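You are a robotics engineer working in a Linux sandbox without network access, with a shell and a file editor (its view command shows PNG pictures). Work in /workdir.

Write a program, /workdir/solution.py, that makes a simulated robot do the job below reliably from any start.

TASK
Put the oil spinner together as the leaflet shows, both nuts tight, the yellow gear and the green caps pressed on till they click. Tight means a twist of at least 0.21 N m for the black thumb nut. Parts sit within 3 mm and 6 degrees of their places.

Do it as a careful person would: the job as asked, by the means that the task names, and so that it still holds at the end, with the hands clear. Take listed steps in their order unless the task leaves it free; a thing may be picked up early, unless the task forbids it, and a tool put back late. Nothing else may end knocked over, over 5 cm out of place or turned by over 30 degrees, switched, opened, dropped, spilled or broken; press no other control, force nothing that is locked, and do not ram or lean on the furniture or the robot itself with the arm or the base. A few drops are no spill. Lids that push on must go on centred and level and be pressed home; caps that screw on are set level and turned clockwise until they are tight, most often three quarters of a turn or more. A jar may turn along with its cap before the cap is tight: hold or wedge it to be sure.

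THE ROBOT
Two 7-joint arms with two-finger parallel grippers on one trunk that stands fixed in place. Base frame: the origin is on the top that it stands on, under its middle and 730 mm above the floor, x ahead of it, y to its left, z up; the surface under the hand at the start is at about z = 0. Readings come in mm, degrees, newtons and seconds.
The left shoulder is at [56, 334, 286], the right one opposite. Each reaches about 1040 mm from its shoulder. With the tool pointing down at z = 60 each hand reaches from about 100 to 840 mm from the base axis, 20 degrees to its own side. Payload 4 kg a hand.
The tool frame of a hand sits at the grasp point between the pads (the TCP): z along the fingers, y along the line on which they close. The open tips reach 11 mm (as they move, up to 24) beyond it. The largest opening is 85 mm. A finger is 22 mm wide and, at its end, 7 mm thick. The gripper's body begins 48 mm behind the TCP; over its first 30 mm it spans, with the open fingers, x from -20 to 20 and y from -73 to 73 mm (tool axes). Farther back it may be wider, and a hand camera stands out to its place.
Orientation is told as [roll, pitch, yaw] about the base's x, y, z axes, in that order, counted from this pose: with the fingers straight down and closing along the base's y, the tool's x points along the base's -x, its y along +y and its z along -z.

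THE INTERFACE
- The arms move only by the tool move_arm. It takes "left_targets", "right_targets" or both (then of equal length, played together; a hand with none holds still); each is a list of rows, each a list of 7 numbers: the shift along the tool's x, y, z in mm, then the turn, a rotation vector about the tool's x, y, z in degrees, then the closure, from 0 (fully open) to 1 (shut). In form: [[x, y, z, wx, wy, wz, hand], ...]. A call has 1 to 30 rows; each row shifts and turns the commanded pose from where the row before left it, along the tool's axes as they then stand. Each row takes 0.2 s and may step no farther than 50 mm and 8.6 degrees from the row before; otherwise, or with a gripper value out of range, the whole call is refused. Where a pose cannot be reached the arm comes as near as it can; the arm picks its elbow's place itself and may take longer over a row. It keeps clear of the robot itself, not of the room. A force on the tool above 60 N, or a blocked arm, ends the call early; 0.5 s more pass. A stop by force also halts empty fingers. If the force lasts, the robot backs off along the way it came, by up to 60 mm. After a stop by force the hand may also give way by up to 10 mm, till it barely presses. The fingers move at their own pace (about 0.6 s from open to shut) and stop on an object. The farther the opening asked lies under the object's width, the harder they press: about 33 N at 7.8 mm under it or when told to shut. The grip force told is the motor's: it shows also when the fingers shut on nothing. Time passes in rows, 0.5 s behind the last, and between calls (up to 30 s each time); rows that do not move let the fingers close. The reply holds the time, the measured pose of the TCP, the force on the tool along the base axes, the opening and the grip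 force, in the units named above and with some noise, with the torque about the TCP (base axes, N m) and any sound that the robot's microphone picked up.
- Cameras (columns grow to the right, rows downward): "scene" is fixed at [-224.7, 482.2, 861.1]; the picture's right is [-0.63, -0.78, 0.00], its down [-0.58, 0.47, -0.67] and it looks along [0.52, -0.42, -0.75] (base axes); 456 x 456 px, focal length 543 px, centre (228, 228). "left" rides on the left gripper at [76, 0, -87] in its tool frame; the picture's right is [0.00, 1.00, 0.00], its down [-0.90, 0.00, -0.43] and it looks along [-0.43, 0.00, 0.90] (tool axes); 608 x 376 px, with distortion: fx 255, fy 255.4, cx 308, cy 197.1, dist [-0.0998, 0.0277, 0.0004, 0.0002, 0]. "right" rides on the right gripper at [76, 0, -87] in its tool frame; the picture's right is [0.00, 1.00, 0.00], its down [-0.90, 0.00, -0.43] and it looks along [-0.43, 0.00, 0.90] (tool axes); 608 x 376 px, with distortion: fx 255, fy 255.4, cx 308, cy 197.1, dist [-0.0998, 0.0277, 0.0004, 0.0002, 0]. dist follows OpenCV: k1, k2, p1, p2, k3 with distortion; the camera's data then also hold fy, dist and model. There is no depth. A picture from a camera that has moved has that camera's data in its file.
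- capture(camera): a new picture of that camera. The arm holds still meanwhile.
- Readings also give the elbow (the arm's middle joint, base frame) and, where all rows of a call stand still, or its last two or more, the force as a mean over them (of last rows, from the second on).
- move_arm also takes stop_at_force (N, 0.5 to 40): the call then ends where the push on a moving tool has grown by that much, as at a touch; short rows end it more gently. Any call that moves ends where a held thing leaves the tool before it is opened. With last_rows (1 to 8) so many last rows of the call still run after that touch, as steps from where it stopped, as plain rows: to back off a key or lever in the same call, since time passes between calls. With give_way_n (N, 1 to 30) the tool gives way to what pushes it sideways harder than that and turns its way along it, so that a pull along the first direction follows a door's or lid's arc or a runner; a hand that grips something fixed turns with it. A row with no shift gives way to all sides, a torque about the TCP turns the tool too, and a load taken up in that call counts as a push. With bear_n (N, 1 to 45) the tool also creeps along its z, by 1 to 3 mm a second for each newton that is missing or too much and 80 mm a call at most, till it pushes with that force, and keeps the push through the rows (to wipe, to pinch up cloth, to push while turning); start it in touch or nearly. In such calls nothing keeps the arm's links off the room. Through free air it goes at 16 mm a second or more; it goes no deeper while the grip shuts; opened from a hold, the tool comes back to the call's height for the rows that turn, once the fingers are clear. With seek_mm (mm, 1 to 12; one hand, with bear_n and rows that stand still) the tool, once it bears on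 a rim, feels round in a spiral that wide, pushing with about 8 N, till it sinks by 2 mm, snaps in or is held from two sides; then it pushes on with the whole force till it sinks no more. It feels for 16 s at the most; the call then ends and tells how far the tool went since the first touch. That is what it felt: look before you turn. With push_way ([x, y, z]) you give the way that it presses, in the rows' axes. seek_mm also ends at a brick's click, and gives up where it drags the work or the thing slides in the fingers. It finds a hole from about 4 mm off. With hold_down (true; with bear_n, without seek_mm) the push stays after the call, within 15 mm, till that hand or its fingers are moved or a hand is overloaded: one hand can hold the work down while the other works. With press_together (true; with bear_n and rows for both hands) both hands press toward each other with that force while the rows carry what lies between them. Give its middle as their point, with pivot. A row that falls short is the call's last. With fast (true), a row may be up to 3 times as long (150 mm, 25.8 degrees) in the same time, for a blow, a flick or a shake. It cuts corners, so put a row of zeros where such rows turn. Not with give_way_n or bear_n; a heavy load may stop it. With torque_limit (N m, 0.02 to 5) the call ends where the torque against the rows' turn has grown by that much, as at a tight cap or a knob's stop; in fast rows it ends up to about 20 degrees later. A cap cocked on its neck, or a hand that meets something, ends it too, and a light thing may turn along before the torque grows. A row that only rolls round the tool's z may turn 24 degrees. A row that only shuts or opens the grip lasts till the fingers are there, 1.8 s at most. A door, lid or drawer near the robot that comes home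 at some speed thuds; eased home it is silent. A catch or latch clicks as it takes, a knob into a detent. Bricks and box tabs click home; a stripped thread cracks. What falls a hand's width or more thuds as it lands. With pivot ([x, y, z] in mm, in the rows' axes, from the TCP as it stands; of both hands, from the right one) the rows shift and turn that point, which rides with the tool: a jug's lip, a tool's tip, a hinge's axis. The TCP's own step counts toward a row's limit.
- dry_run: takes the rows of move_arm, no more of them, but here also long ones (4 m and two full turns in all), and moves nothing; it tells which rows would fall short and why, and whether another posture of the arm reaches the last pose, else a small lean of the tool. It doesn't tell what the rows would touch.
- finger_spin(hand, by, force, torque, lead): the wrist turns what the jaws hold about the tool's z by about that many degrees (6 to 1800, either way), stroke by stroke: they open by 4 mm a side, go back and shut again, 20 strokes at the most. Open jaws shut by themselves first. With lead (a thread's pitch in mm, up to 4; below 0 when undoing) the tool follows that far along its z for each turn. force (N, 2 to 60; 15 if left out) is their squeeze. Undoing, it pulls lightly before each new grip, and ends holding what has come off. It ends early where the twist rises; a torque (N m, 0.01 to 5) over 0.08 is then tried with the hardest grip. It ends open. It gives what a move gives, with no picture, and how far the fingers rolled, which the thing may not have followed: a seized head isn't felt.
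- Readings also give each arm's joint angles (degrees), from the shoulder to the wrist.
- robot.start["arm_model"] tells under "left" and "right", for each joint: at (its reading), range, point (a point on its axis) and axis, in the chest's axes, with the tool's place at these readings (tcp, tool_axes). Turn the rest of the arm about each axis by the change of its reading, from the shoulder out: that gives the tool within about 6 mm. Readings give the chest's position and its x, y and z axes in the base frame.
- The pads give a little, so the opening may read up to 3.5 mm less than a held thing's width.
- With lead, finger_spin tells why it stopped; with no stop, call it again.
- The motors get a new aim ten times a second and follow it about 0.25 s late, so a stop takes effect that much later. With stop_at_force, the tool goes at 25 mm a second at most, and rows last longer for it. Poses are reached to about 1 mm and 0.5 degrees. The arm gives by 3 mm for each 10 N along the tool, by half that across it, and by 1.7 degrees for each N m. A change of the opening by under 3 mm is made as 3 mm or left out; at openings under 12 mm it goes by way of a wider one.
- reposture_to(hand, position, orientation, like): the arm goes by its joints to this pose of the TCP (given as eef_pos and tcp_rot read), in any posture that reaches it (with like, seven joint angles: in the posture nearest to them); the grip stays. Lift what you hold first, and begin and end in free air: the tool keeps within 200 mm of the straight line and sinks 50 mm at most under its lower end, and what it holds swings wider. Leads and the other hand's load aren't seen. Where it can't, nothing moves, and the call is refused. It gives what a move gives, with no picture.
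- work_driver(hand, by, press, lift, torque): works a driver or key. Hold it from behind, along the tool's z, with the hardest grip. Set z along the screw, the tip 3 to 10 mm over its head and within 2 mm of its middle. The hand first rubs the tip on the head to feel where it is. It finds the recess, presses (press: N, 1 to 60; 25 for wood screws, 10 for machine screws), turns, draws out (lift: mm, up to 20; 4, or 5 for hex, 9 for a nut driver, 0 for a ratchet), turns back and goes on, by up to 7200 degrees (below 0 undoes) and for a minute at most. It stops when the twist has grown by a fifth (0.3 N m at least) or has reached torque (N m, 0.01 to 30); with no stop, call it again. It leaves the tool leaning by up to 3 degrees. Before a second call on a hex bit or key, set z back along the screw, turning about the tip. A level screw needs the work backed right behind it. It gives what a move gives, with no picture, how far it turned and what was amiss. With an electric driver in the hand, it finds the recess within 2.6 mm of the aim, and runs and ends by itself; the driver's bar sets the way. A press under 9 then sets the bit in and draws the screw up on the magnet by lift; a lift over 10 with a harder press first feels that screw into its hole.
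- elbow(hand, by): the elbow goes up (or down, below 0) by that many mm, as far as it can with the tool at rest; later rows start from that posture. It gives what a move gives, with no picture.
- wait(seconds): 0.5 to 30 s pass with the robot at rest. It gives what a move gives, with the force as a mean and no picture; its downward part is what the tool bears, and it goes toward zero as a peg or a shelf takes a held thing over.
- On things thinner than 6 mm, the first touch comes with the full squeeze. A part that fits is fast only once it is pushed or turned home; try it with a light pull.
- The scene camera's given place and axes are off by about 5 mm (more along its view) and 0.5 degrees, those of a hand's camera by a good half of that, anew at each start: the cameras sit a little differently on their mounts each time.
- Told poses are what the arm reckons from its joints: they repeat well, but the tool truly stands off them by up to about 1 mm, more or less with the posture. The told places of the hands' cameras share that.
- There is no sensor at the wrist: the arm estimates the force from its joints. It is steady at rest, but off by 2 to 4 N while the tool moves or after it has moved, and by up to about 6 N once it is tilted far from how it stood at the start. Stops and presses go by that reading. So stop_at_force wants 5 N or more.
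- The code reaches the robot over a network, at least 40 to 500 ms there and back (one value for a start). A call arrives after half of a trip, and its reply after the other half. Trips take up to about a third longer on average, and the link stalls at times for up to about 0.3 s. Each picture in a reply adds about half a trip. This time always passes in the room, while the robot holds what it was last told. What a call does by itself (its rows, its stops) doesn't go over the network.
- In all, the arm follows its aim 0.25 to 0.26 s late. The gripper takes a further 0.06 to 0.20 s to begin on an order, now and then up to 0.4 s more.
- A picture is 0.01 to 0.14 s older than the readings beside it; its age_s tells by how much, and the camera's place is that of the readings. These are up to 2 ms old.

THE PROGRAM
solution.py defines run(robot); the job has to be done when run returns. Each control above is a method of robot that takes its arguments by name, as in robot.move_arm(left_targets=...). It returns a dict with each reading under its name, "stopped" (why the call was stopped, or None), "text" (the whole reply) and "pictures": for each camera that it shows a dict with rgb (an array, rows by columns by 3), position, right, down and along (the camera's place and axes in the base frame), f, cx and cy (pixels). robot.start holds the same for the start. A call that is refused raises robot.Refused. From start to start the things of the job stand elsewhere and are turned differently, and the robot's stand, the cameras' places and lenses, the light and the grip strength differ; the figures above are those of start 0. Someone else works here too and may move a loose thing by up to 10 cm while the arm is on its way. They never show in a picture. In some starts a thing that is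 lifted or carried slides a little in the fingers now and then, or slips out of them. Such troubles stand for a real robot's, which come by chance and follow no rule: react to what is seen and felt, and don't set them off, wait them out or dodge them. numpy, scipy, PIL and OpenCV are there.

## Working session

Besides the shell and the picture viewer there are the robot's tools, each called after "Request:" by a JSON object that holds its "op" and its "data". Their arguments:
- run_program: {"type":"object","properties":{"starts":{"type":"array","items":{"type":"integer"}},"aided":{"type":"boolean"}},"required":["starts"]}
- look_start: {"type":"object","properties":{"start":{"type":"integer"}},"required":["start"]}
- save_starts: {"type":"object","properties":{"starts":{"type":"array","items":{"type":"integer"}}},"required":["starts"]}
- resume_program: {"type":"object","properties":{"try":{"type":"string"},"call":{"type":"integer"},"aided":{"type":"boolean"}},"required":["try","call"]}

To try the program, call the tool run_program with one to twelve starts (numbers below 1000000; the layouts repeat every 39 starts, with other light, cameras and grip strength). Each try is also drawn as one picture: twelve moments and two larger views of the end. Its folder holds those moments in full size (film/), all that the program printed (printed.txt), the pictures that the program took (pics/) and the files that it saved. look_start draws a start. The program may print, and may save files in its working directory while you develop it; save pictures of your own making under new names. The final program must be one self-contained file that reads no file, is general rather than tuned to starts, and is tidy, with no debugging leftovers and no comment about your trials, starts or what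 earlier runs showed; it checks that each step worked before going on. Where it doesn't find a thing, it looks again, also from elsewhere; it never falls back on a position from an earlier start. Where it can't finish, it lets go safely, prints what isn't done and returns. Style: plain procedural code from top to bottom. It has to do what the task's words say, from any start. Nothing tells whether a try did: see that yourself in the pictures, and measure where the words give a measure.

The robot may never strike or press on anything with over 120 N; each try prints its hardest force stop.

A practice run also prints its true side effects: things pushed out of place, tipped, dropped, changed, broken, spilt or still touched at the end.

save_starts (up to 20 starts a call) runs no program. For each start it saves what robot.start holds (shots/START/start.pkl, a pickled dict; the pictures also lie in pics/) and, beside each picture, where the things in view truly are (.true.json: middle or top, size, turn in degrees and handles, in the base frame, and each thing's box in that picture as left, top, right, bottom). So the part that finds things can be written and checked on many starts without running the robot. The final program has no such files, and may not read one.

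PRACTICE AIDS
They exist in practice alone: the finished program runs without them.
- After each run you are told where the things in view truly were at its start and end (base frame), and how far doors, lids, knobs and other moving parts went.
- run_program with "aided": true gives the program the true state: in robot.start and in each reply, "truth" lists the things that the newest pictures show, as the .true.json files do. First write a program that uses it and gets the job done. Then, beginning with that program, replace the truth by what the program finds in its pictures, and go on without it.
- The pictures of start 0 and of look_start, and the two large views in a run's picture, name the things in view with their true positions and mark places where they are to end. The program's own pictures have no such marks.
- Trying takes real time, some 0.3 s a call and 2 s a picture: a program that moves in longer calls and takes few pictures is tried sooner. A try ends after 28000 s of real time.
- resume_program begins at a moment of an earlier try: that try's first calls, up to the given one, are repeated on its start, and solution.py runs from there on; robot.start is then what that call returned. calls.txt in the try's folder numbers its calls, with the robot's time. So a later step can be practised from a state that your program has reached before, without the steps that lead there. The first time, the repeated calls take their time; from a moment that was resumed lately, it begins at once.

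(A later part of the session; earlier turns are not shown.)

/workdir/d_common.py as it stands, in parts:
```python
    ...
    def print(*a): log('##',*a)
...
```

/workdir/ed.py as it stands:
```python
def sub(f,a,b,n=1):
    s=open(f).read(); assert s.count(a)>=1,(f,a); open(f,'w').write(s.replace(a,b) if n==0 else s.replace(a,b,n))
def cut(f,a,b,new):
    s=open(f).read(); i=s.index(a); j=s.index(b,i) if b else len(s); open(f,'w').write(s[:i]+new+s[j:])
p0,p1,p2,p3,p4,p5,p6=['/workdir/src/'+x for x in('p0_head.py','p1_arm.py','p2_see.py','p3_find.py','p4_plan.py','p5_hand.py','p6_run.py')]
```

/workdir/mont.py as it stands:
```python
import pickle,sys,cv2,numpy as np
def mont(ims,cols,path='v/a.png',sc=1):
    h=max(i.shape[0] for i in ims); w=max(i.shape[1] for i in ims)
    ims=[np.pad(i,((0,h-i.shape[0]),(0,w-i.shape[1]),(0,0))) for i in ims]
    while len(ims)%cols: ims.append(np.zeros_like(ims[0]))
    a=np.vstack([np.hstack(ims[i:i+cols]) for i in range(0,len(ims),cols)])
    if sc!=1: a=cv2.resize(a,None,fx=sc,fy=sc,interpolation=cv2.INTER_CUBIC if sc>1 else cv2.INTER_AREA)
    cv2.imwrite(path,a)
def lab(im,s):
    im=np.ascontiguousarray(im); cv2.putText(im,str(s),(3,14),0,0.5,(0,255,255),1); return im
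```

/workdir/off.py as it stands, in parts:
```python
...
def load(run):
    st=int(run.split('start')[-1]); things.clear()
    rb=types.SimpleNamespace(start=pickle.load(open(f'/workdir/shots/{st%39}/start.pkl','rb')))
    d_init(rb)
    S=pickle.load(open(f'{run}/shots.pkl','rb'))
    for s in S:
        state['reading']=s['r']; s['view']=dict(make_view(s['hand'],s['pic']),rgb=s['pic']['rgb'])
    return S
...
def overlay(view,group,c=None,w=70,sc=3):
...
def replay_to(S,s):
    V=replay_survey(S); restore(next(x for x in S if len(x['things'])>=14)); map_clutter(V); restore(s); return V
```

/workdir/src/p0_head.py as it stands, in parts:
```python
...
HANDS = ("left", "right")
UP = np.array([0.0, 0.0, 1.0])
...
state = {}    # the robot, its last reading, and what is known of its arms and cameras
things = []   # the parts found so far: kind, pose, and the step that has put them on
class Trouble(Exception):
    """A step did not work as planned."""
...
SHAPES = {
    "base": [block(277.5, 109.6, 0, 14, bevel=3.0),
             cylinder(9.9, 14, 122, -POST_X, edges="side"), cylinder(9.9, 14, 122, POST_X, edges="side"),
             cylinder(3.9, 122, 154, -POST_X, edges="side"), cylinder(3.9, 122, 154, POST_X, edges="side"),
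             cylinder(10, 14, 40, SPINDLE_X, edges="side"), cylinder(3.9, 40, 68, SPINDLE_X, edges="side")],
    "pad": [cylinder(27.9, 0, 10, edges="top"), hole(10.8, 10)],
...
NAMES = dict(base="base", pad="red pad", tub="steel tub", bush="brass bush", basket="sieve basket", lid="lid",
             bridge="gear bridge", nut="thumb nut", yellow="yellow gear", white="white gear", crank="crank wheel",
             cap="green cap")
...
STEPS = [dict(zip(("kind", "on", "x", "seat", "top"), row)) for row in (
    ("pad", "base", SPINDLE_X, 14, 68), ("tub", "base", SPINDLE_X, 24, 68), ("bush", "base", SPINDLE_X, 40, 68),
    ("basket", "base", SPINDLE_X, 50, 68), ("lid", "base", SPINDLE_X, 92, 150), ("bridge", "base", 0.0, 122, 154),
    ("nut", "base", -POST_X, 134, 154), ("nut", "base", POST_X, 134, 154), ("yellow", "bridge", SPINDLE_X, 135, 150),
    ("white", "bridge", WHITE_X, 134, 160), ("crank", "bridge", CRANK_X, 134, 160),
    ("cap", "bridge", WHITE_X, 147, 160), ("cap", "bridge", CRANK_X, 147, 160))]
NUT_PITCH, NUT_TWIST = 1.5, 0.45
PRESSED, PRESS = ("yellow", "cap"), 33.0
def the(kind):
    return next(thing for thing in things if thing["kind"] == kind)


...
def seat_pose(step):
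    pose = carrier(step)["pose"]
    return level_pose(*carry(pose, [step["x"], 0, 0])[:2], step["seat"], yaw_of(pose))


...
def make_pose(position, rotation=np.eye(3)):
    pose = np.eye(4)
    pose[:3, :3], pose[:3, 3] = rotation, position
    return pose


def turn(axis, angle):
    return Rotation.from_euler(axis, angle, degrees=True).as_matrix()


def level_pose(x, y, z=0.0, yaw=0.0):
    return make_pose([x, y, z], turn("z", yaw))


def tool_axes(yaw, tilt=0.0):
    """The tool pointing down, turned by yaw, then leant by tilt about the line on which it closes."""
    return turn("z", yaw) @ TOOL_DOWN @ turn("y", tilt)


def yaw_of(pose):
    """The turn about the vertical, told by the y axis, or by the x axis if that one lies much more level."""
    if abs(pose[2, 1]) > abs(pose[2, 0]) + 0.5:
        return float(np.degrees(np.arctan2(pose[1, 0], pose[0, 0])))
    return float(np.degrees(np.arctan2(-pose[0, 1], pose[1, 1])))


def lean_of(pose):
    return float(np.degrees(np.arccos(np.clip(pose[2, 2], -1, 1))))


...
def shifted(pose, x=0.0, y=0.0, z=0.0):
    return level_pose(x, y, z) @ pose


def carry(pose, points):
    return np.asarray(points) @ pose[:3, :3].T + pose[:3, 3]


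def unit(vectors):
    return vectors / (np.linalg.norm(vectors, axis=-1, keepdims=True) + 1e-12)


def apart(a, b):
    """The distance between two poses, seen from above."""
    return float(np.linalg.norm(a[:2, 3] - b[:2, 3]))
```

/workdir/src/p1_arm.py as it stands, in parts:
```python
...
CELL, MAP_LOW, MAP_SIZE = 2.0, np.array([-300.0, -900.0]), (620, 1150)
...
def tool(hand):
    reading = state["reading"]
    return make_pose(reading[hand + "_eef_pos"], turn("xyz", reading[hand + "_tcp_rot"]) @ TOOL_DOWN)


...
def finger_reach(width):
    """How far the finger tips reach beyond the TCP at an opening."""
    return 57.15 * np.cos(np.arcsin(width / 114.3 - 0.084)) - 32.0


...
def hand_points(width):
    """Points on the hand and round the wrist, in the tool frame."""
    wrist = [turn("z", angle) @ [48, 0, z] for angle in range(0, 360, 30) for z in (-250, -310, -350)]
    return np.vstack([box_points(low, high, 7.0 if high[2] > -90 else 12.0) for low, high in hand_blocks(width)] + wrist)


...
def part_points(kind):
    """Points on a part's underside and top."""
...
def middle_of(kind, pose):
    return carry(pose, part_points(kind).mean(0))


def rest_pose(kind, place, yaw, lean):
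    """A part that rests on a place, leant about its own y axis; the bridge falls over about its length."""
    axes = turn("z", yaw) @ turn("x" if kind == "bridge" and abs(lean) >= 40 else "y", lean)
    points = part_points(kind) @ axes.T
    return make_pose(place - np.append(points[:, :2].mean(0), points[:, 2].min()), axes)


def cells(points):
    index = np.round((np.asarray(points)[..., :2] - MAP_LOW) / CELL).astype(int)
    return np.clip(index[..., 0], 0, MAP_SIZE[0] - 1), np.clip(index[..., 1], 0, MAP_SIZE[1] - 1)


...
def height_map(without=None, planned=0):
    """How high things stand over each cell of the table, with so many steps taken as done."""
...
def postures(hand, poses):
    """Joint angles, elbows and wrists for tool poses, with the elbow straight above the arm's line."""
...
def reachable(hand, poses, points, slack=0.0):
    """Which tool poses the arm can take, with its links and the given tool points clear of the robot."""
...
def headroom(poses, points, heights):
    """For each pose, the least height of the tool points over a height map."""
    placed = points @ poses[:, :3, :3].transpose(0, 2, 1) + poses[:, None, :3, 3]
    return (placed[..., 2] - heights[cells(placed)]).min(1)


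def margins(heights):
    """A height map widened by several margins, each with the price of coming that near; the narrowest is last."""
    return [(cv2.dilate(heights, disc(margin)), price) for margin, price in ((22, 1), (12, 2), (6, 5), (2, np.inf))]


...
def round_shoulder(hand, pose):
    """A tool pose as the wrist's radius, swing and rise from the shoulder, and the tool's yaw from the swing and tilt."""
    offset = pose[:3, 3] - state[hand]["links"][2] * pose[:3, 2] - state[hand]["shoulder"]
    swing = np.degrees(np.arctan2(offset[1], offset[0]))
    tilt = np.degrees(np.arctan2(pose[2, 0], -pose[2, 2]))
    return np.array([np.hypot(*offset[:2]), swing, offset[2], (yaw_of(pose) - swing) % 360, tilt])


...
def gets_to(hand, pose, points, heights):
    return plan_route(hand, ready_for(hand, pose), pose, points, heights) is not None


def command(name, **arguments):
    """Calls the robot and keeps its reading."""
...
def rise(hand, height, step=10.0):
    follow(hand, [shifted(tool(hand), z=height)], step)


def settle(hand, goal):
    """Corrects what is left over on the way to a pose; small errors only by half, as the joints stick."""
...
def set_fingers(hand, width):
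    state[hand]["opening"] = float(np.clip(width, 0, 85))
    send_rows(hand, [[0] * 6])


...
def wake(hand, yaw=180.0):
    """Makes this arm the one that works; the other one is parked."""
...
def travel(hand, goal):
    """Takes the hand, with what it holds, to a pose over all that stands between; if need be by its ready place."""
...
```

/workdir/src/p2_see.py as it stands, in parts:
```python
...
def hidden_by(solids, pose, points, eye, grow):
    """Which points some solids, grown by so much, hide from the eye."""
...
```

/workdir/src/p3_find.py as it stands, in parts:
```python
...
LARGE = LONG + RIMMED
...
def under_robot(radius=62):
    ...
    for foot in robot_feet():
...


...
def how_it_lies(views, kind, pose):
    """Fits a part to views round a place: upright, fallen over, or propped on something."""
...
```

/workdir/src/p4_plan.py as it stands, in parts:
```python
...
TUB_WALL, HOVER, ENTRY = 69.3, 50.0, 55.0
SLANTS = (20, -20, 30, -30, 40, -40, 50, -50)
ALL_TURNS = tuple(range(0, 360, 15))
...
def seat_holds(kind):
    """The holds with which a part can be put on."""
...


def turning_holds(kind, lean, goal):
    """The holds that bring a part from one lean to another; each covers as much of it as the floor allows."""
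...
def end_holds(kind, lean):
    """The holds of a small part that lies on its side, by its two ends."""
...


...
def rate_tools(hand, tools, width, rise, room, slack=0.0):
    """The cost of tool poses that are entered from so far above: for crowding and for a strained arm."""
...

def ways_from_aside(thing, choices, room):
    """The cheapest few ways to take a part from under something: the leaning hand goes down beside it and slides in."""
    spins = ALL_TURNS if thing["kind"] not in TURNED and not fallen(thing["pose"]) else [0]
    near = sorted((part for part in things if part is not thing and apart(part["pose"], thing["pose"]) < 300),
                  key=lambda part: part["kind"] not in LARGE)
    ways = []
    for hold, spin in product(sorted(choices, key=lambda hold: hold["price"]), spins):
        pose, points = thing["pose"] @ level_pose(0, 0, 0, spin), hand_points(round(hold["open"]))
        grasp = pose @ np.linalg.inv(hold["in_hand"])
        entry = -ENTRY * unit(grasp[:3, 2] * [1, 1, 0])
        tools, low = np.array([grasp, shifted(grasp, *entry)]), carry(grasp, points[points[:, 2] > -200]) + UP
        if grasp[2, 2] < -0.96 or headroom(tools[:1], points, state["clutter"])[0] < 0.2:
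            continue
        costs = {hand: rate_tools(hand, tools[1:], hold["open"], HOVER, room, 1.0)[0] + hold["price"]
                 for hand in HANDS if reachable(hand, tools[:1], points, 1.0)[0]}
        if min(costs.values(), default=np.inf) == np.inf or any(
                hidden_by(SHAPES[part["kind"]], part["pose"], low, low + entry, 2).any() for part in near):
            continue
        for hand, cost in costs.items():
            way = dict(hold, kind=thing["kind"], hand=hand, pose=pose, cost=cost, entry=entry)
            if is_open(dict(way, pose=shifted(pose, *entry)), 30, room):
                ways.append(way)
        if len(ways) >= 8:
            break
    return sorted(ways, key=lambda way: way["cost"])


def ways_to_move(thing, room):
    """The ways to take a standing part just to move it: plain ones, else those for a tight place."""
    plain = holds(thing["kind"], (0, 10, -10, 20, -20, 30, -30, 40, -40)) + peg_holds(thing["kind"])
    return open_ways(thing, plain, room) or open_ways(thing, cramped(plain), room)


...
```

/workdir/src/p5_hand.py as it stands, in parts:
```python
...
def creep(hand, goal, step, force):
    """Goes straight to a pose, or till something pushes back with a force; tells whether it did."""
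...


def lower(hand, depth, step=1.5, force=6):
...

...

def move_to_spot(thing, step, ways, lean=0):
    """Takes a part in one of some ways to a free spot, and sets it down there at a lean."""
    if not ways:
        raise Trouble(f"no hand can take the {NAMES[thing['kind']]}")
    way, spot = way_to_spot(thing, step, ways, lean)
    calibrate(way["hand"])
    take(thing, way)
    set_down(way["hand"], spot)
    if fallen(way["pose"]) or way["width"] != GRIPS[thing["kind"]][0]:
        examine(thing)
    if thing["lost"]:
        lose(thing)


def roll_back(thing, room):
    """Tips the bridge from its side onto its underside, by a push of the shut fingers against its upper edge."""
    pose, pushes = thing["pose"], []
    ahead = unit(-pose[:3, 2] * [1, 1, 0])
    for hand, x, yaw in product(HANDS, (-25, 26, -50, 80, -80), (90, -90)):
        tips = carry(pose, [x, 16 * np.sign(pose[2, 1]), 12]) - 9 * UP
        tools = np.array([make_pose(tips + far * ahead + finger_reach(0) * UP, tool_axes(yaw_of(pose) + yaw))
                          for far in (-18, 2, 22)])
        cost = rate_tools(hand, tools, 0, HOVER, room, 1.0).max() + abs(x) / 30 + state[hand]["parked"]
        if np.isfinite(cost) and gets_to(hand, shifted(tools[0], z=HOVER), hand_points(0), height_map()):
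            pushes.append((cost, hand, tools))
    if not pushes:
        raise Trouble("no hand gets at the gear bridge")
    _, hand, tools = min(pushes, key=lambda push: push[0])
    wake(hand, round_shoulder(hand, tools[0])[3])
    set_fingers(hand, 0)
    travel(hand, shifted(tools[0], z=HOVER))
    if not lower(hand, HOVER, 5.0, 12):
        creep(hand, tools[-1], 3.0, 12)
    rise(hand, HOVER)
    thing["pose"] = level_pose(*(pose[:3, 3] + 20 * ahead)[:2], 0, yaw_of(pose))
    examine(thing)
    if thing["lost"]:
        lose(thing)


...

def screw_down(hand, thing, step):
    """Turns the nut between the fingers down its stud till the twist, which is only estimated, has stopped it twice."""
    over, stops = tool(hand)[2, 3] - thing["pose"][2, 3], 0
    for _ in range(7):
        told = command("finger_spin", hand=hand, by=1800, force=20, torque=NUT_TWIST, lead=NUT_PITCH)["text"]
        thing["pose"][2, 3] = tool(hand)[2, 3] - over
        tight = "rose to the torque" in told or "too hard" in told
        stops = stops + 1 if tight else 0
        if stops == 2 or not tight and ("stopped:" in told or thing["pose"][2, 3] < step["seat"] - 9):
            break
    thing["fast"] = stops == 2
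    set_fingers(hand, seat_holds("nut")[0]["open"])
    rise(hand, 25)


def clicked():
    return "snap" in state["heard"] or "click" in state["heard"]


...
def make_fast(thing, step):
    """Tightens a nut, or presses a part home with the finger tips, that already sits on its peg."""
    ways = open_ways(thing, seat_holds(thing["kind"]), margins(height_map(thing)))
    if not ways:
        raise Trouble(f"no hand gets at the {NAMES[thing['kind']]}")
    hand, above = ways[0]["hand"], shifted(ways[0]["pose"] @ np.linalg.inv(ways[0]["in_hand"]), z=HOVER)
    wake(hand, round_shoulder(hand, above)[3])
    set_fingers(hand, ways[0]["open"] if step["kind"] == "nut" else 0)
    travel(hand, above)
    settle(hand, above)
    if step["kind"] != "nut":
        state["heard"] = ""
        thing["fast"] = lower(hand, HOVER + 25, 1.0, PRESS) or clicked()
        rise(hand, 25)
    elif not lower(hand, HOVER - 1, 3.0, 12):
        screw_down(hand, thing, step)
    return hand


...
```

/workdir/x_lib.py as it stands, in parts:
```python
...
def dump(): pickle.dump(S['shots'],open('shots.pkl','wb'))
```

```bash
cd /workdir; grep -h "screw_down" runs/057*/log.txt | grep "stopped" | sed 's/.*\[.fingers/fingers/' | cut -c1-120 | awk '{$3="";$5="";print}' | sort | uniq -c; grep -h "^##" runs/057_start34[0-4]/log.txt | cut -c1-120; echo; grep -n "bush" runs/057_start345/log.txt | head -3 | cut -c1-150; tail -42 runs/057_start345/log.txt | cut -c1-210
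```

```text
      1 fingers rolled:  'strokes:  'stopped: the grip shut on nothing']
     21 fingers rolled:  'strokes:  'stopped: the twist at the wrist rose to the torque asked for']
## red pad: the left hand did not arrive (stopped in row 24 (left hand): the held thing left the tool; the commanded pos
## LIES bush 3 lean 0 sup 0.81 ev 79 col 1.00 [329.0, 74.0, -0.0] [([329.0, 74.0], 0.0, -15.0, 0)]
## LIES bridge 3 lean 0 sup 0.71 ev 212 col 0.96 [420.0, 275.0, 0.0] [([421.0, 276.0], 0.0, -178.0, 0)]
## steel tub: the steel tub is not where it was
## LIES tub 3 lean 4 sup 0.64 ev 133 col -1.00 [-17.0, 163.0, -1.0] [([-15.0, 167.0], 0.0, 109.0, 0)]
## LIES tub 3 lean 6 sup 0.65 ev 132 col -1.00 [57.0, 158.0, 3.0] [([61.0, 160.0], 0.0, 124.0, 0)]
## LIES tub 2 lean 6 sup 0.65 ev 87 col -1.00 [56.0, 155.0, -1.0] [([62.0, 157.0], 0.0, 92.0, 0)]
## steel tub: the steel tub has shifted in the fingers
## LIES tub 2 lean 0 sup 0.63 ev 78 col -1.00 [62.0, 151.0, 0.0] [([60.0, 153.0], 0.0, 86.0, 0)]
## The oil spinner is together.
## rss 444 cpu 125
## The oil spinner is together.
## rss 449 cpu 57
## LIES bridge 3 lean 0 sup 0.67 ev 191 col 0.98 [181.0, 204.0, 0.0] [([180.0, 204.0], 0.0, -150.0, 0)]
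## The oil spinner is together.
## rss 542 cpu 95
## steel tub: the steel tub is not where it was
## LIES tub 3 lean 0 sup 0.60 ev 109 col -1.00 [298.0, 397.0, 0.0] [([298.0, 398.0], 0.0, 126.0, 0)]
## The oil spinner is together.
## rss 537 cpu 68
## thumb nut: the thumb nut is not home
## yellow gear: the yellow gear is not home
## The oil spinner is together.
## rss 487 cpu 55

9:LOCATE bush 0.50 [226.0, -320.0, -0.0] 0 [([219.0, -322.0], 0.0, 105.0, 0)] [0.18, 0.12]
42:== STEP bush
44:TAKE bush left cost 1.2 tilt 0 w 22 open 36.0
135 t266 creep/lower r [272.0, 319.3, 80.5] F [-0.3, 1.3, 0.0] op 23.7 0.0  
138 t270 set_fingers/take r [271.5, 320.2, 76.8] F [-0.4, 0.6, 1.0] op 3.9 22.8  
     true-believed tub [2.5 1.7 1.3] tilt 1
     seen-believed [(np.float64(0.66), [1.1, 0.0, 0.8]), (np.float64(0.5), [-0.6, -0.1, 2.3]), (np.float64(0.24), [0.3, 0.0, 8.1])] used [0. 0. 0.] col -1.00
     true-believed tub [0.9 2.3 0.9] tilt 0
     seen-believed [(np.float64(0.6), [0.5, 0.1, 0.6]), (np.float64(0.63), [0.8, -0.1, 2.2]), (np.float64(0.24), [0.5, 0.0, 7.8])] used [0. 0. 0.] col -1.00
149 t292 creep/lower r [343.5, -25.8, 107.8] F [-3.9, 3.0, -2.9] op 3.9 22.9 z=31.6 
150 t295 creep/lower r [343.7, -25.7, 100.4] F [-4.8, 2.3, -1.1] op 3.9 22.5 z=24.1 ['stopped in row 8 (right hand): FORCE']
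151 t296 set_fingers/let_go r [343.8, -25.7, 100.5] F [-3.8, 0.9, 0.4] op 16.1 0.1 z=24.2 
   INSPECT right [([296.2, -3.7], -92.74, np.float64(0.68))]
   HOME tub True 24.0 [(np.float64(0.79), [0.8, -0.1, 0.4]), (np.float64(0.78), [0.7, -0.1, 0.6]), (np.float64(0.53), [0.4, 0.4, 4.0])] col 0.95 [([298.0, 25.0], 24.0, 37.0, 0)]
== STEP bush
   INSPECT left [([296.1, -4.5], -92.74, np.float64(0.65))]
TAKE bush left cost 1.2 tilt 0 w 22 open 36.0
201 t382 creep/lower l [218.7, -322.9, 29.0] F [-1.5, -1.1, 3.0] op 36.4 0.1  
210 t392 set_fingers/take l [218.6, -322.3, 26.4] F [-1.2, -0.4, 0.8] op 22.1 22.0  
     true-believed bush [-1.6  0.2  0.6] tilt 0
     seen-believed [(np.float64(0.87), [-0.2, -0.2, -0.0]), (np.float64(0.86), [-1.0, -0.1, 0.9]), (np.float64(0.54), [0.3, -0.1, 8.9])] used [0. 0. 0.] col -1.00
213 t399 follow/travel l [313.2, -11.3, 139.4] F [1.5, -1.7, -0.9] op 12.5 0.1 z=113.0 ['heard: thud', 'stopped in row 25 (left hand): the held thing left the tool; the commanded pose is now the measured one']
## brass bush: the left hand did not arrive (stopped in row 25 (left hand): the held thing left the tool; the commanded pose is now the measured one)
214 t400 set_fingers/let_go l [313.2, -11.3, 139.6] F [1.2, -1.9, -1.0] op 34.3 0.0 z=113.2 
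   INSPECT left [([296.2, -4.6], -92.74, np.float64(0.64))]
   HOME bush False 0.0 [(np.float64(0.68), [-0.9, 0.1, -2.3]), (np.float64(0.62), [-0.1, 0.0, 3.8]), (np.float64(0.56), [-0.5, 0.1, 8.4])] col 0.21 [([288.0, -81.0], 10.0, -149.0, 90)]
LOCATE bush 0.12 [30.0, -80.0, 0.0] 0 [([288.0, -81.0], 10.0, -149.0, 90)] [0.11, 0.07]
## LIES bush 2 lean 83 sup 0.46 ev 2 col 1.00 [41.0, -83.0, 13.0] [([288.0, -81.0], 10.0, -149.0, 90)]
## LIES bush 3 lean 90 sup 0.70 ev 56 col 0.88 [290.0, -86.0, 25.0] [([288.0, -81.0], 10.0, -149.0, 90)]
== STEP bush
## brass bush: no hand can take the brass bush
== STEP bush
## brass bush: no hand can take the brass bush
== STEP bush
## brass bush: no hand can take the brass bush
== STEP bush
## brass bush: no hand can take the brass bush
== STEP bush
## brass bush: no hand can take the brass bush
== STEP bush
## brass bush: no hand can take the brass bush
== STEP bush
## brass bush: no hand can take the brass bush
## Not put on: brass bush, sieve basket, lid, gear bridge, thumb nut, thumb nut, yellow gear, white gear, crank wheel, green cap, green cap
## rss 413 cpu 80
```

```bash
cd /workdir; f=runs/057_start344/log.txt; n=$(grep -n "shut on nothing" $f | cut -d: -f1); sed -n "$((n-9)),$((n+12))p" $f | grep -v "believed" | sed 's/np.float64//g' | cut -c1-230; echo ...; n=$(grep -n "yellow gear is not home" $f | cut -d: -f1); sed -n "$((n-9)),$((n+6))p" $f | sed 's/np.float64//g'| cut -c1-230; cat off.py | cut -c1-200
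```

```text
420 t917 creep/lower l [260.5, 584.0, 180.9] F [-0.2, -0.5, -0.3] op 29.1 26.4 z=152.8 ['stopped in row 9 (left hand): FORCE']
421 t920 creep/lower l [260.7, 583.6, 169.9] F [1.9, -2.8, 1.6] op 29.1 26.2 z=141.8 ['stopped in row 11 (left hand): FORCE']
422 t985 screw_down/put_on l [260.5, 584.0, 169.4] F [0.3, 0.0, 1.2] op 44.1 0.1  ['fingers rolled: 960.0', 'strokes: 6']
423 t1045 screw_down/put_on l [261.3, 583.6, 169.2] F [-0.6, 0.9, 0.7] op 42.0 0.1  ['fingers rolled: 720.0', 'strokes: 5']
424 t1099 screw_down/put_on l [261.7, 585.0, 168.9] F [-1.2, -0.2, 0.5] op 42.0 0.1  ['fingers rolled: 489.0', 'strokes: 5', 'stopped: the twist at the wrist rose to the torque asked for']
425 t1141 screw_down/put_on l [261.7, 582.9, 178.0] F [-0.9, -0.2, 0.4] op 0.0 21.6  ['fingers rolled: 91.0', 'strokes: 5', 'stopped: the grip shut on nothing']
   INSPECT left [([143.8, 620.2], -17.46, (0.61)), ([143.6, 620.9], -17.29, (0.67))]
   HOME nut True 134.0 [((0.55), [0.3, -0.4, 1.1]), ((0.55), [0.2, -0.5, 1.7]), ((0.24), [-0.1, -0.3, 9.0])] col 0.97 [([259.0, 584.0], 162.0, -178.0, 1)]
## thumb nut: the thumb nut is not home
== STEP nut
443 t1172 creep/lower l [259.3, 583.9, 162.9] F [-0.3, 0.7, 2.9] op 44.4 0.1  
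444 t1236 screw_down/make_fast l [261.4, 582.8, 164.4] F [-0.3, 0.5, 0.6] op 44.7 0.0  ['fingers rolled: 342.0', 'strokes: 7', 'stopped: the twist at the wrist rose to the torque asked for']
445 t1314 screw_down/make_fast l [261.1, 582.9, 169.6] F [0.2, 1.5, 0.7] op 44.1 0.0  ['fingers rolled: 581.0', 'strokes: 8', 'stopped: the twist at the wrist rose to the torque asked for']
   INSPECT left [([144.1, 620.1], -17.52, (0.62)), ([143.5, 620.7], -17.34, (0.67))]
   HOME nut True 134.0 [((0.52), [0.2, -0.5, 0.7]), ((0.52), [0.0, -0.5, 1.2]), ((0.23), [-0.0, -0.2, 9.1])] col 0.94 [([260.0, 582.0], 134.0, 140.0, 0)]
== STEP yellow
TAKE yellow left cost 0.9 tilt 0 w 22 open 36.0
467 t1348 creep/lower l [335.1, 260.4, 30.6] F [0.6, 0.2, 2.2] op 36.3 0.1  
...
     true-believed yellow [-0.2  0.8  0. ] tilt 0
     seen-believed [((0.57), [-0.1, 0.4, -0.3]), ((0.56), [-0.7, 0.3, 0.6]), ((0.37), [0.2, 0.1, 8.9])] used [0. 0. 0.] col -1.00
     true-believed yellow [ 0.3 -0.4  0.3] tilt 0
     seen-believed [((0.66), [0.4, 0.2, 0.4]), ((0.64), [-0.3, 0.2, 1.2]), ((0.37), [-0.3, -0.0, 7.8])] used [0. 0. 0.] col -1.00
488 t1376 creep/lower l [116.6, 629.8, 164.1] F [-0.6, 0.0, 2.7] op 22.5 21.4 z=136.2 ['stopped in row 17 (left hand): FORCE']
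489 t1380 creep/lower l [116.6, 630.7, 157.8] F [-0.9, -4.0, 31.2] op 22.5 22.0 z=129.9 
490 t1382 set_fingers/let_go l [116.7, 630.5, 158.0] F [-0.8, 0.8, 0.6] op 34.5 0.0 z=130.1 
   INSPECT left [([144.3, 620.4], -17.56, (0.67)), ([143.6, 621.1], -17.39, (0.65))]
   HOME yellow True 135.0 [((0.51), [0.8, -0.7, 1.7]), ((0.51), [0.8, -0.7, 1.8]), ((0.36), [1.4, 1.9, 7.8])] col 0.64 [([118.0, 628.0], 136.0, 86.0, 0)]
## yellow gear: the yellow gear is not home
== STEP yellow
502 t1402 set_fingers/make_fast l [131.1, 650.1, 215.3] F [-1.4, -1.2, 1.0] op 0.0 21.8  
506 t1416 creep/lower l [116.0, 629.8, 182.9] F [-1.3, 0.0, 4.0] op 0.0 16.2  
507 t1421 creep/lower l [115.9, 631.2, 181.8] F [-2.0, -1.2, 4.4] op 0.0 16.9  ['heard: snap', 'stopped in row 18 (left hand): FORCE']
   INSPECT left [([144.4, 620.3], -17.54, (0.68)), ([143.7, 621.0], -17.39, (0.66))]
   HOME yellow True 135.0 [((0.49), [0.7, -0.4, 0.5]), ((0.49), [0.7, -0.3, 0.7]), ((0.27), [-0.2, 0.8, 10.3])] col 0.77 [([118.0, 628.0], 135.0, 86.0, 0)]
# offline harness
import glob,pickle,sys,types
import numpy as np, cv2
from mont import mont, lab
np.set_printoptions(suppress=True,precision=2,linewidth=170)
import os
for f in sorted(glob.glob('/workdir/src/p*.py'))+['/workdir/d_common.py']: exec(compile(open(f).read(),f,'exec'))
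import truth as TR
def load(run):
    st=int(run.split('start')[-1]); things.clear()
    rb=types.SimpleNamespace(start=pickle.load(open(f'/workdir/shots/{st%39}/start.pkl','rb')))
    d_init(rb)
    S=pickle.load(open(f'{run}/shots.pkl','rb'))
    for s in S:
        state['reading']=s['r']; s['view']=dict(make_view(s['hand'],s['pic']),rgb=s['pic']['rgb'])
    return S
def truth_things(S):
    things.clear()
    for s in S:
        if s.get('truth'): d_truth(s['truth'])
    for t in things: t['true']=t['pose'].copy()
def overlay(view,group,c=None,w=70,sc=3):
    if c is None: c=project(view,carry(group[0]['pose'],[0,0,8.]))
    M=np.array([[sc,0,(w-c[0])*sc],[0,sc,(w-c[1])*sc]],float)
    im=cv2.warpAffine(view['rgb'][...,::-1].astype(np.uint8),M,(2*w*sc,2*w*sc),flags=cv2.INTER_CUBIC)
    for t in group:
        s=scan_edges(view,t,3)
        if s:
            for p in s['pixels']: cv2.circle(im,tuple(np.round((M@[*p,1])*16).astype(int)),14,(0,255,0) if t['kind']!='cap' else (255,0,255),-1,cv2.LINE_AA,4)
    return im

def restore(s):
    things[:]=pickle.loads(pickle.dumps(s['things'])); state['reading']=s['r']
    for h in HANDS: state[h]['mount']=s['mounts'][h]
    state['held']=None
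    for t in things:
        if 'in_hand' in t: t['hold']=dict(in_hand=t['in_hand'],width=GRIPS[t['kind']][0])
    if s['held']:
        state['held']=t=min((t for t in things if t['kind']==s['held'] and 'hold' in t and not t['step']),key=lambda t:0 if COUNT[t['kind']]==1 else -t['pose'][2,3]); t['pose']=held_pose(s['hand'])
def true_of(s,kind): return [(t['centre'],t['foot_top_z'],t['yaw'],t['tilt']) for t in s['truth'] if AB.get(t['name'])==kind]
def replay_survey(S):
    V=[s['view'] for s in S if s['tag']=='views_from' and not s['things']]
    things.clear()
    for n in range(2,len(V)+1): map_clutter(V[:n])
    return V
def map_image(V=[]):
    H=height_map(); im=cv2.applyColorMap(np.clip(H*0.9,0,255).astype(np.uint8),cv2.COLORMAP_JET); im[H==0]=255; im[H>800]=90
    for v in V:
        i,j=cells(v['tool'][:3,3]); a,b=cells(eye_pose(v)[:3,3]); cv2.circle(im,(int(j),int(i)),6,(0,0,0),-1); cv2.line(im,(int(j),int(i)),(int(b),int(a)),(0,0,0),2)
    return im[::-1,::-1][60:,:]
def replay_to(S,s):
    V=replay_survey(S); restore(next(x for x in S if len(x['things'])>=14)); map_clutter(V); restore(s); return V
```

```bash
cd /workdir; grep -h "screw_down/put_on" runs/04[4-8]*/log.txt runs/057*/log.txt | grep "stopped" | awk '{printf "%s ", $7}' | tr -d ']' ; echo; grep -h "screw_down" runs/057*/log.txt | grep "stopped" | sed 's/.*rolled: //' | awk '{printf "%s/%s ", $1,$3}' | tr -d "',"; echo; cat > t31.py <<'E'
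from off import *
S=load('runs/057_start345'); replay_to(S,S[-1])
b=the('bush'); V=[s['view'] for s in S[-3:]]
fit=how_it_lies(V,'bush',level_pose(288,-81,14)); print(fit['pose'],fit['support'])
b['pose']=fit['pose']; b['lost']=False
pickle.dump((things,{k:v for k,v in state.items() if k not in('robot',)}),open('v/345.pkl','wb'))
cv2.imwrite('v/a.png',np.hstack([overlay(v,[b],w=90,sc=2) for v in V]))
E
python3 t31.py
```

```text
161.7 161.5 161.4 158.9 161.0 162.1 165.1 162.6 162.5 164.0 159.4 158.7 162.9 164.2 162.8 163.6 162.6 163.6 163.1 161.4 161.5 163.5 160.9 164.7 163.1 165.7 165.9 162.7 163.7 162.7 162.5 163.4 160.3 162.4 162.7 161.4 162.7 165.0 162.6 162.8 164.2 164.8 159.5 159.0 161.5 161.4 164.5 166.3 164.0 163.8 163.5 163.3 164.0 164.0 163.9 163.7 162.9 162.7 162.2 162.2 168.5 168.4 168.9 169.4 168.9 178.0 
361.0/5 240.0/4 373.0/5 1.0/2 592.0/6 1.0/2 553.0/6 1.0/2 373.0/5 1.0/2 21.0/2 1.0/2 437.0/5 7.0/2 360.0/5 1.0/2 515.0/5 71.0/3 489.0/5 91.0/5 342.0/7 581.0/8 
[[  0.     0.86   0.5  284.91]
 [ -0.     0.5   -0.86 -77.07]
 [ -1.     0.     0.    24.52]
 [  0.     0.     0.     1.  ]] 0.6961509289809849
```

View /workdir/v/a.png

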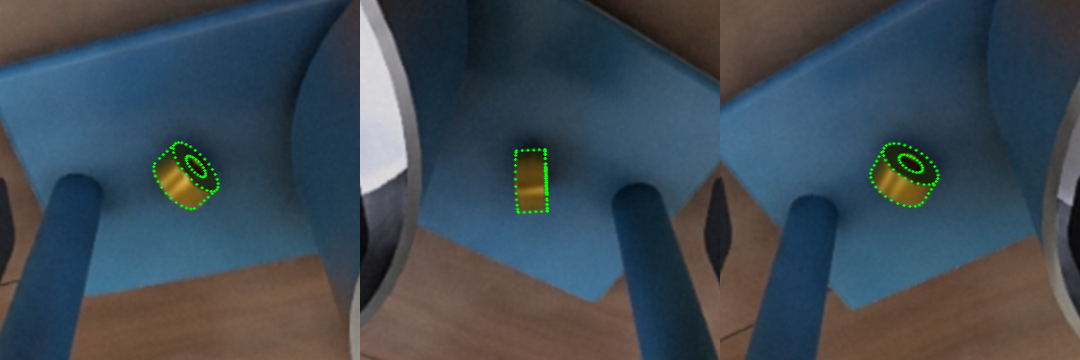

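```bash
cd /workdir; python3 - <<'E'
from ed import *
sub(p4,'''def ways_from_aside(thing, choices, room):''','''def meets_a_part(thing, points, shift, margin):
    """Whether points come within a margin of any part but this one as they move by a shift."""
    near = sorted((part for part in things if part is not thing and apart(part["pose"], thing["pose"]) < 300),
                  key=lambda part: part["kind"] not in LARGE)
    return any(hidden_by(SHAPES[part["kind"]], part["pose"], points, points + shift, margin).any() for part in near)


def ways_from_aside(thing, choices, room):''')
sub(p4,'''    near = sorted((part for part in things if part is not thing and apart(part["pose"], thing["pose"]) < 300),
                  key=lambda part: part["kind"] not in LARGE)
    ways = []
''','''    ways = []
''')
sub(p4,'''        if min(costs.values(), default=np.inf) == np.inf or any(
                hidden_by(SHAPES[part["kind"]], part["pose"], low, low + entry, 2).any() for part in near):
''','''        if min(costs.values(), default=np.inf) == np.inf or meets_a_part(thing, low, entry, 2):
''')
sub(p4,'''def ways_to_move(thing, room):''','''def shifts_to_the_open(thing):
    """The level shifts that give a part more room without a fall, the best first."""
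    heights, points = height_map(thing), carry(thing["pose"], part_points(thing["kind"]))
    floor, middle = points[:, 2].min(), points.mean(0)
    space = cv2.distanceTransform(((heights < floor + 8) & ~under_robot()).astype(np.uint8), cv2.DIST_L2, 5) * CELL
    shifts = [far * turn("z", yaw)[:, 0] for far, yaw in product((25, 45, 65), ALL_TURNS)]
    shifts = [shift for shift in shifts if space[cells(middle + shift)] > space[cells(middle)] + 8
              and heights[cells(middle + shift)] > floor - 20
              and not meets_a_part(thing, points + 3 * UP + 3 * unit(shift), shift, 0)]
    return sorted(shifts, key=lambda shift: np.linalg.norm(shift) / 5 - min(space[cells(middle + shift)], 60))


def way_to_push(thing, shift, room):
    """The hand that can push a small part by a shift with its fingers shut, and its first and last pose; else None."""
    part, points, ahead = carry(thing["pose"], part_points(thing["kind"])), hand_points(0), unit(shift)
    for tilt, yaw, aside, run_up in product((0, 10, -10) + SLANTS, (90, -90, 0, 180), (0, 5, -5), (30, 60)):
        axes = tool_axes(np.degrees(np.arctan2(ahead[1], ahead[0])) + yaw, tilt)
        tips = np.append(part[:, :2].mean(0), part[:, 2].min() + 4 + abs(tilt) / 5) + aside * np.cross(UP, ahead)
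        tools = np.array([make_pose(tips + way - finger_reach(0) * axes[:, 2], axes)
                          for way in (-run_up * ahead, shift - 18 * ahead)])
        for hand in HANDS:
            if (np.isfinite(rate_tools(hand, tools[:1], 0, HOVER, room, 1.0)[0]) and reachable(hand, tools, points, 1.0).all()
                    and headroom(tools, points, state["clutter"]).min() > 0.2
                    and not meets_a_part(thing, carry(tools[0], points), tools[1, :3, 3] - tools[0, :3, 3], 2)
                    and gets_to(hand, shifted(tools[0], z=HOVER), points, room[-1][0])):
                return hand, *tools
    return None


def ways_to_move(thing, room):''')
sub(p5,'''def move_to_spot(thing, step, ways, lean=0):
    """Takes a part in one of some ways to a free spot, and sets it down there at a lean."""
    if not ways:
        raise Trouble(f"no hand can take the {NAMES[thing['kind']]}")
''','''def push(hand, first, last):
    """Lowers the shut fingers to a pose, pushes from there to another one, and withdraws the same way."""
    wake(hand, round_shoulder(hand, first)[3])
    set_fingers(hand, 0)
    travel(hand, shifted(first, z=HOVER))
    settle(hand, shifted(first, z=HOVER))
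    if not lower(hand, HOVER, 5.0, 12):
        creep(hand, last, 3.0, 12)
        creep(hand, first, 4.0, 25)
    rise(hand, HOVER)


def push_out(thing):
    """Pushes a small part out of a tight place if there is a way; it has to be looked for again then."""
    room = margins(height_map())
    for shift in shifts_to_the_open(thing)[:24] if thing["kind"] not in LARGE else []:
        way = way_to_push(thing, shift, room)
        if way:
            thing["lost"] = True
            push(*way)
            thing["pose"] = level_pose(*(thing["pose"][:3, 3] + shift)[:2], 0, yaw_of(thing["pose"]))
            return


def move_to_spot(thing, step, ways, lean=0):
    """Takes a part in one of some ways to a free spot, and sets it down there at a lean."""
    if not ways:
        push_out(thing)
        raise Trouble(f"no hand can take the {NAMES[thing['kind']]} as it lies")
''')
sub(p5,'''    wake(hand, round_shoulder(hand, tools[0])[3])
    set_fingers(hand, 0)
    travel(hand, shifted(tools[0], z=HOVER))
    if not lower(hand, HOVER, 5.0, 12):
        creep(hand, tools[-1], 3.0, 12)
    rise(hand, HOVER)
''','''    push(hand, tools[0], tools[-1])
''')
cut(p5,'def screw_down(','def clicked(','''def screw_down(hand, thing, step):
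    """Turns the nut between the fingers down its stud till the twist, which is only estimated, has stopped it twice."""
    home, stops = tool(hand)[2, 3] - thing["pose"][2, 3] + step["seat"], 0
    for _ in range(7):
        told = command("finger_spin", hand=hand, by=1800, force=20, torque=NUT_TWIST, lead=NUT_PITCH)["text"]
        tight = "rose to the torque" in told or "too hard" in told
        stops = stops + 1 if tight else 0
        if stops == 2 or not tight and ("stopped:" in told or tool(hand)[2, 3] < home - 9):
            break
        if tight and tool(hand)[2, 3] > home + 2:    # the fingers have crept up the nut
            set_fingers(hand, seat_holds("nut")[0]["open"])
            lower(hand, tool(hand)[2, 3] - home, 3.0, 12)
    thing["fast"], thing["pose"][2, 3] = stops == 2, step["seat"]
    set_fingers(hand, seat_holds("nut")[0]["open"])
    rise(hand, 25)


''')
sub(p5,'lower(hand, HOVER + 25, 1.0, PRESS) or','lower(hand, HOVER + 25, 1.0, PRESS + 5) or')
sub(p0,'1.5, 0.45','1.5, 0.42')
E
cat > t32.py <<'E'
from off import *
import time
T,st=pickle.load(open('v/345.pkl','rb')); things[:]=T; state.update(st)
b=the('bush'); t=time.time(); sh=shifts_to_the_open(b); print(len(sh),np.round(sh[:8]).tolist())
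room=margins(height_map())
for s in sh[:24]:
    w=way_to_push(b,s,room)
    print(s.round(),w and (w[0],w[1][:3,3].round(),w[2][:3,3].round(),round(yaw_of(w[1])),round_shoulder(w[0],w[1])[4].round()),round(time.time()-t,1))
    if w: break
E
python3 t32.py
```

```text
8 [[-63.0, -17.0, 0.0], [-65.0, 0.0, 0.0], [63.0, -17.0, 0.0], [-45.0, 0.0, 0.0], [-56.0, -33.0, 0.0], [-43.0, -12.0, 0.0], [65.0, 0.0, 0.0], [56.0, -33.0, 0.0]]
[-63. -17.   0.] None 0.9
[-65.   0.   0.] None 1.8
[ 63. -17.   0.] None 2.7
[-45.   0.   0.] None 3.6
[-56. -33.   0.] None 4.4
[-43. -12.   0.] None 5.2
[65.  0.  0.] None 6.2
[ 56. -33.   0.] None 7.0
```

```bash
cd /workdir; cat > t33.py <<'E'
from off import *
T,st=pickle.load(open('v/345.pkl','rb')); things[:]=T; state.update(st)
thing=the('bush'); room=margins(height_map()); print(the('base')['pose'][:3,3],yaw_of(the('base')['pose']),middle_of('bush',thing['pose']))
part,points=carry(thing["pose"], part_points(thing["kind"])), hand_points(0)
for shift in (np.array([65.,0,0]),np.array([-65.,0,0])):
  ahead=unit(shift); out=[]
  for tilt,yaw,aside,run_up in product((0,10,-10,15,-15)+SLANTS,(90,-90,0,180),(0,5,-5,9,-9),(30,60)):
    axes = tool_axes(np.degrees(np.arctan2(ahead[1], ahead[0])) + yaw, tilt)
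    tips = np.append(part[:, :2].mean(0), part[:, 2].min() + 4 + abs(tilt) / 5) + aside * np.cross(UP, ahead)
    tools = np.array([make_pose(tips + way - finger_reach(0) * axes[:, 2], axes) for way in (-run_up * ahead, shift - 18 * ahead)])
    P=carry(tools[0],points); d=tools[1,:3,3]-tools[0,:3,3]
    hit=sum(hidden_by(SHAPES[p['kind']],p['pose'],P,P+d,2).sum() for p in things if p['kind'] in('base','tub'))
    if hit<4: out.append((int(hit),tilt,yaw,aside,run_up,int(headroom(tools[:1],points,room[-1][0])[0]),[int(reachable(h,tools,points,1.0).sum()) for h in HANDS]))
  print(shift,sorted(out)[:14])
E
python3 t33.py
```

```text
[296.21  -4.58  -0.  ] -92.74358759625572 [287.44 -81.39  24.52]
[65.  0.  0.] [(0, -15, -90, -9, 30, -7, [2, 2])]
[-65.   0.   0.] [(3, -15, 90, 9, 30, -7, [2, 2]), (3, -15, 90, 9, 60, -7, [2, 2])]
```

```bash
cd /workdir; nproc; cat > t34.py <<'E'
from off import *
from multiprocessing import Pool
T,st=pickle.load(open('v/345.pkl','rb')); things[:]=T; state.update(st)
def ways_for(thing):
    kind, lean, room = thing["kind"], lean_of(thing["pose"]), margins(height_map(thing))
    loose = partial(askew, thing)
    for n,((search, vary), goal) in enumerate(product(((open_ways, list), (open_ways, cramped), (open_ways, loose),(ways_from_aside, cramped), (ways_from_aside, loose)), [0,90])):
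        if search(thing, vary(turning_holds(kind, lean, goal) + end_holds(kind, lean) * (goal == 90)), room): return str(n//2)
    return '.'
def job(a):
    x,y,yaw=a; b=the('bush'); b['pose']=rest_pose('bush',carry(the('base')['pose'],[x,y,14.]),yaw,90); return ways_for(b)
X=(60,77,95); Y=(0,15,30,45); A=range(0,180,30)
with Pool(4) as p: R=np.array(p.map(job,list(product(X,Y,A)))).reshape(3,4,6)
for x,r in zip(X,R): print(x,[''.join(q) for q in r])
E
time OMP_NUM_THREADS=1 python3 t34.py
```

```text
2
60 ['......', '..1.2.', '12012.', '110011']
77 ['......', '2.12..', '120020', '010010']
95 ['0.2122', '02.1..', '010022', '010010']
real	2m1.245s
user	3m42.709s
sys	0m1.004s
```

```bash
cd /workdir; python3 - <<'E'
from ed import *
sub(p4,'product((25, 45, 65), ALL_TURNS)','product((25, 35, 50, 65), ALL_TURNS)')
sub(p4,'space[cells(middle)] + 8','space[cells(middle)] + 3')
sub(p4,'product((0, 10, -10) + SLANTS, (90, -90, 0, 180), (0, 5, -5), (30, 60))','product((0, 10, -10) + SLANTS + (60, -60), (90, -90, 0, 180), (0, 3, -3, 6, -6), (30, 60))')
sub(p4,'tools[1, :3, 3] - tools[0, :3, 3], 2)','tools[1, :3, 3] - tools[0, :3, 3], 1)')
sub(p5,'shifts_to_the_open(thing)[:24]','shifts_to_the_open(thing)[:40]')
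E
cat > t35.py <<'E'
from off import *
from multiprocessing import Pool
import time
T,st=pickle.load(open('v/345.pkl','rb')); things[:]=T; state.update(st)
P0=the('bush')['pose']
def job(a):
    done,x,y=a; b=the('bush'); t=time.time()
    b['pose']=rest_pose('bush',carry(the('base')['pose'],[x,y,14.]),30,90) if x else P0
    if done:
        for s in STEPS[3:6]: the(s['kind']).update(pose=seat_pose(s))
    room=margins(height_map()); sh=shifts_to_the_open(b)
    for n,s in enumerate(sh[:40]):
        w=way_to_push(b,s,room)
        if w: return a,len(sh),n,s[:2].round().tolist(),w[0],int(round_shoulder(w[0],w[1])[4]),round(time.time()-t)
    return a,len(sh),None,round(time.time()-t)
with Pool(2) as p:
    for r in p.imap(job,[(0,0,0)]+list(product((0,1),(55,65,77,95),(0,15))),1): print(r)
E
time OMP_NUM_THREADS=1 python3 t35.py
```

```text
((0, 0, 0), 16, None, 28)
((0, 55, 0), 46, None, 63)
((0, 55, 15), 48, None, 70)
((0, 65, 0), 35, None, 63)
((0, 65, 15), 35, 26, [-18.0, -18.0], 'right', 50, 46)
((0, 77, 0), 18, None, 34)
((0, 77, 15), 20, None, 35)
((0, 95, 0), 55, 0, [65.0, 0.0], 'left', -19, 1)
((0, 95, 15), 52, 0, [50.0, 0.0], 'left', -19, 1)
((1, 55, 0), 41, None, 59)
((1, 55, 15), 36, None, 50)
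((1, 65, 0), 47, None, 61)
((1, 65, 15), 43, None, 65)
((1, 77, 0), 52, None, 68)
((1, 77, 15), 48, None, 65)
((1, 95, 0), 50, 39, [-24.0, 6.0], 'right', 59, 69)
((1, 95, 15), 51, None, 64)
real	7m4.290s
user	13m51.920s
sys	0m0.268s
```

```bash
cd /workdir; cat > t33.py <<'E'
from off import *
T,st=pickle.load(open('v/345.pkl','rb')); things[:]=T; state.update(st)
thing=the('bush'); room=margins(height_map()); print(np.round(shifts_to_the_open(thing))[:,:2].tolist())
part,points=carry(thing["pose"], part_points(thing["kind"])), hand_points(0)
for shift in (np.array([25.,0,0]),np.array([-25.,0,0]),np.array([35.,0,0])):
  ahead=unit(shift); out=[]
  for tilt,yaw,aside,run_up in product((40,-40,50,-50,60,-60),(0,180),(0,),(30,)):
    axes = tool_axes(np.degrees(np.arctan2(ahead[1], ahead[0])) + yaw, tilt)
    tips = np.append(part[:, :2].mean(0), part[:, 2].min() + 4 + abs(tilt) / 5) + aside * np.cross(UP, ahead)
    tools = np.array([make_pose(tips + way - finger_reach(0) * axes[:, 2], axes) for way in (-run_up * ahead, shift - 18 * ahead)])
    if axes[:,2]@ahead<0: continue
    P=carry(tools[0],points); d=tools[1,:3,3]-tools[0,:3,3]
    hit={p['kind']:int(hidden_by(SHAPES[p['kind']],p['pose'],P,P+d,1).sum()) for p in things if p is not thing}
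    print(shift[0],tilt,yaw,{k:v for k,v in hit.items() if v},int(headroom(tools[:1],points,room[-1][0])[0]),int(headroom(tools,points,state['clutter']).min()),[int(reachable(h,tools,points,1.0).sum()) for h in HANDS],[postures(h,tools)[0][0].round().astype(int).tolist() for h in HANDS])
E
python3 t33.py
```

```text
[[-63.0, -17.0], [-65.0, 0.0], [63.0, -17.0], [-50.0, 0.0], [-48.0, -13.0], [-56.0, -33.0], [-35.0, 0.0], [-25.0, 0.0], [48.0, -13.0], [-34.0, -9.0], [65.0, 0.0], [56.0, -33.0], [50.0, 0.0], [-43.0, -25.0], [-63.0, 17.0], [-46.0, -46.0]]
25.0 40 180 {'tub': 24} 4 18 [2, 2] [[92, 46, 0, 114, 66, 45, -151], [94, 43, 0, 144, -86, -40, -10]]
25.0 -40 0 {'tub': 24} 4 18 [2, 2] [[92, 46, 0, 114, 66, 45, 29], [94, 43, 0, 144, -86, -40, 170]]
25.0 50 180 {'tub': 9} -667 19 [1, 2] [[98, 52, 0, 113, 70, 54, -161], [103, 51, 0, 142, 88, 48, 162]]
25.0 -50 0 {'tub': 9} -667 19 [1, 2] [[98, 52, 0, 113, 70, 54, 19], [103, 51, 0, 142, 88, 48, -18]]
25.0 60 180 {} -724 -724 [0, 1] [[103, 59, 0, 110, 71, 63, -167], [110, 60, 0, 138, 81, 55, 159]]
25.0 -60 0 {} -724 -724 [0, 1] [[103, 59, 0, 110, 71, 63, 13], [110, 60, 0, 138, 81, 55, -21]]
-25.0 40 180 {'tub': 88} -13 18 [2, 2] [[41, 64, 0, 64, -25, 85, 148], [28, 54, 0, 88, -18, 75, 163]]
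-25.0 -40 0 {'tub': 88} -13 18 [2, 2] [[41, 64, 0, 64, -25, 85, -32], [28, 54, 0, 88, -18, 75, -17]]
-25.0 50 180 {'tub': 71} 0 2 [2, 2] [[39, 71, 0, 53, -29, 97, 149], [26, 62, 0, 79, -20, 87, 164]]
-25.0 -50 0 {'tub': 71} 0 2 [2, 2] [[39, 71, 0, 53, -29, 97, -31], [26, 62, 0, 79, -20, 87, -16]]
-25.0 60 180 {'tub': 40} -94 -93 [2, 2] [[37, 80, 0, 41, -34, 110, 147], [24, 69, 0, 69, -21, 98, 164]]
-25.0 -60 0 {'tub': 40} -94 -93 [2, 2] [[37, 80, 0, 41, -34, 110, -33], [24, 69, 0, 69, -21, 98, -16]]
35.0 40 180 {'base': 1, 'tub': 54} 4 18 [2, 2] [[92, 46, 0, 114, 66, 45, -151], [94, 43, 0, 144, -86, -40, -10]]
35.0 -40 0 {'base': 1, 'tub': 54} 4 18 [2, 2] [[92, 46, 0, 114, 66, 45, 29], [94, 43, 0, 144, -86, -40, 170]]
35.0 50 180 {'tub': 32} -667 19 [1, 2] [[98, 52, 0, 113, 70, 54, -161], [103, 51, 0, 142, 88, 48, 162]]
35.0 -50 0 {'tub': 32} -667 19 [1, 2] [[98, 52, 0, 113, 70, 54, 19], [103, 51, 0, 142, 88, 48, -18]]
35.0 60 180 {'tub': 9} -724 -724 [0, 1] [[103, 59, 0, 110, 71, 63, -167], [110, 60, 0, 138, 81, 55, 159]]
35.0 -60 0 {'tub': 9} -724 -724 [0, 1] [[103, 59, 0, 110, 71, 63, 13], [110, 60, 0, 138, 81, 55, -21]]
```

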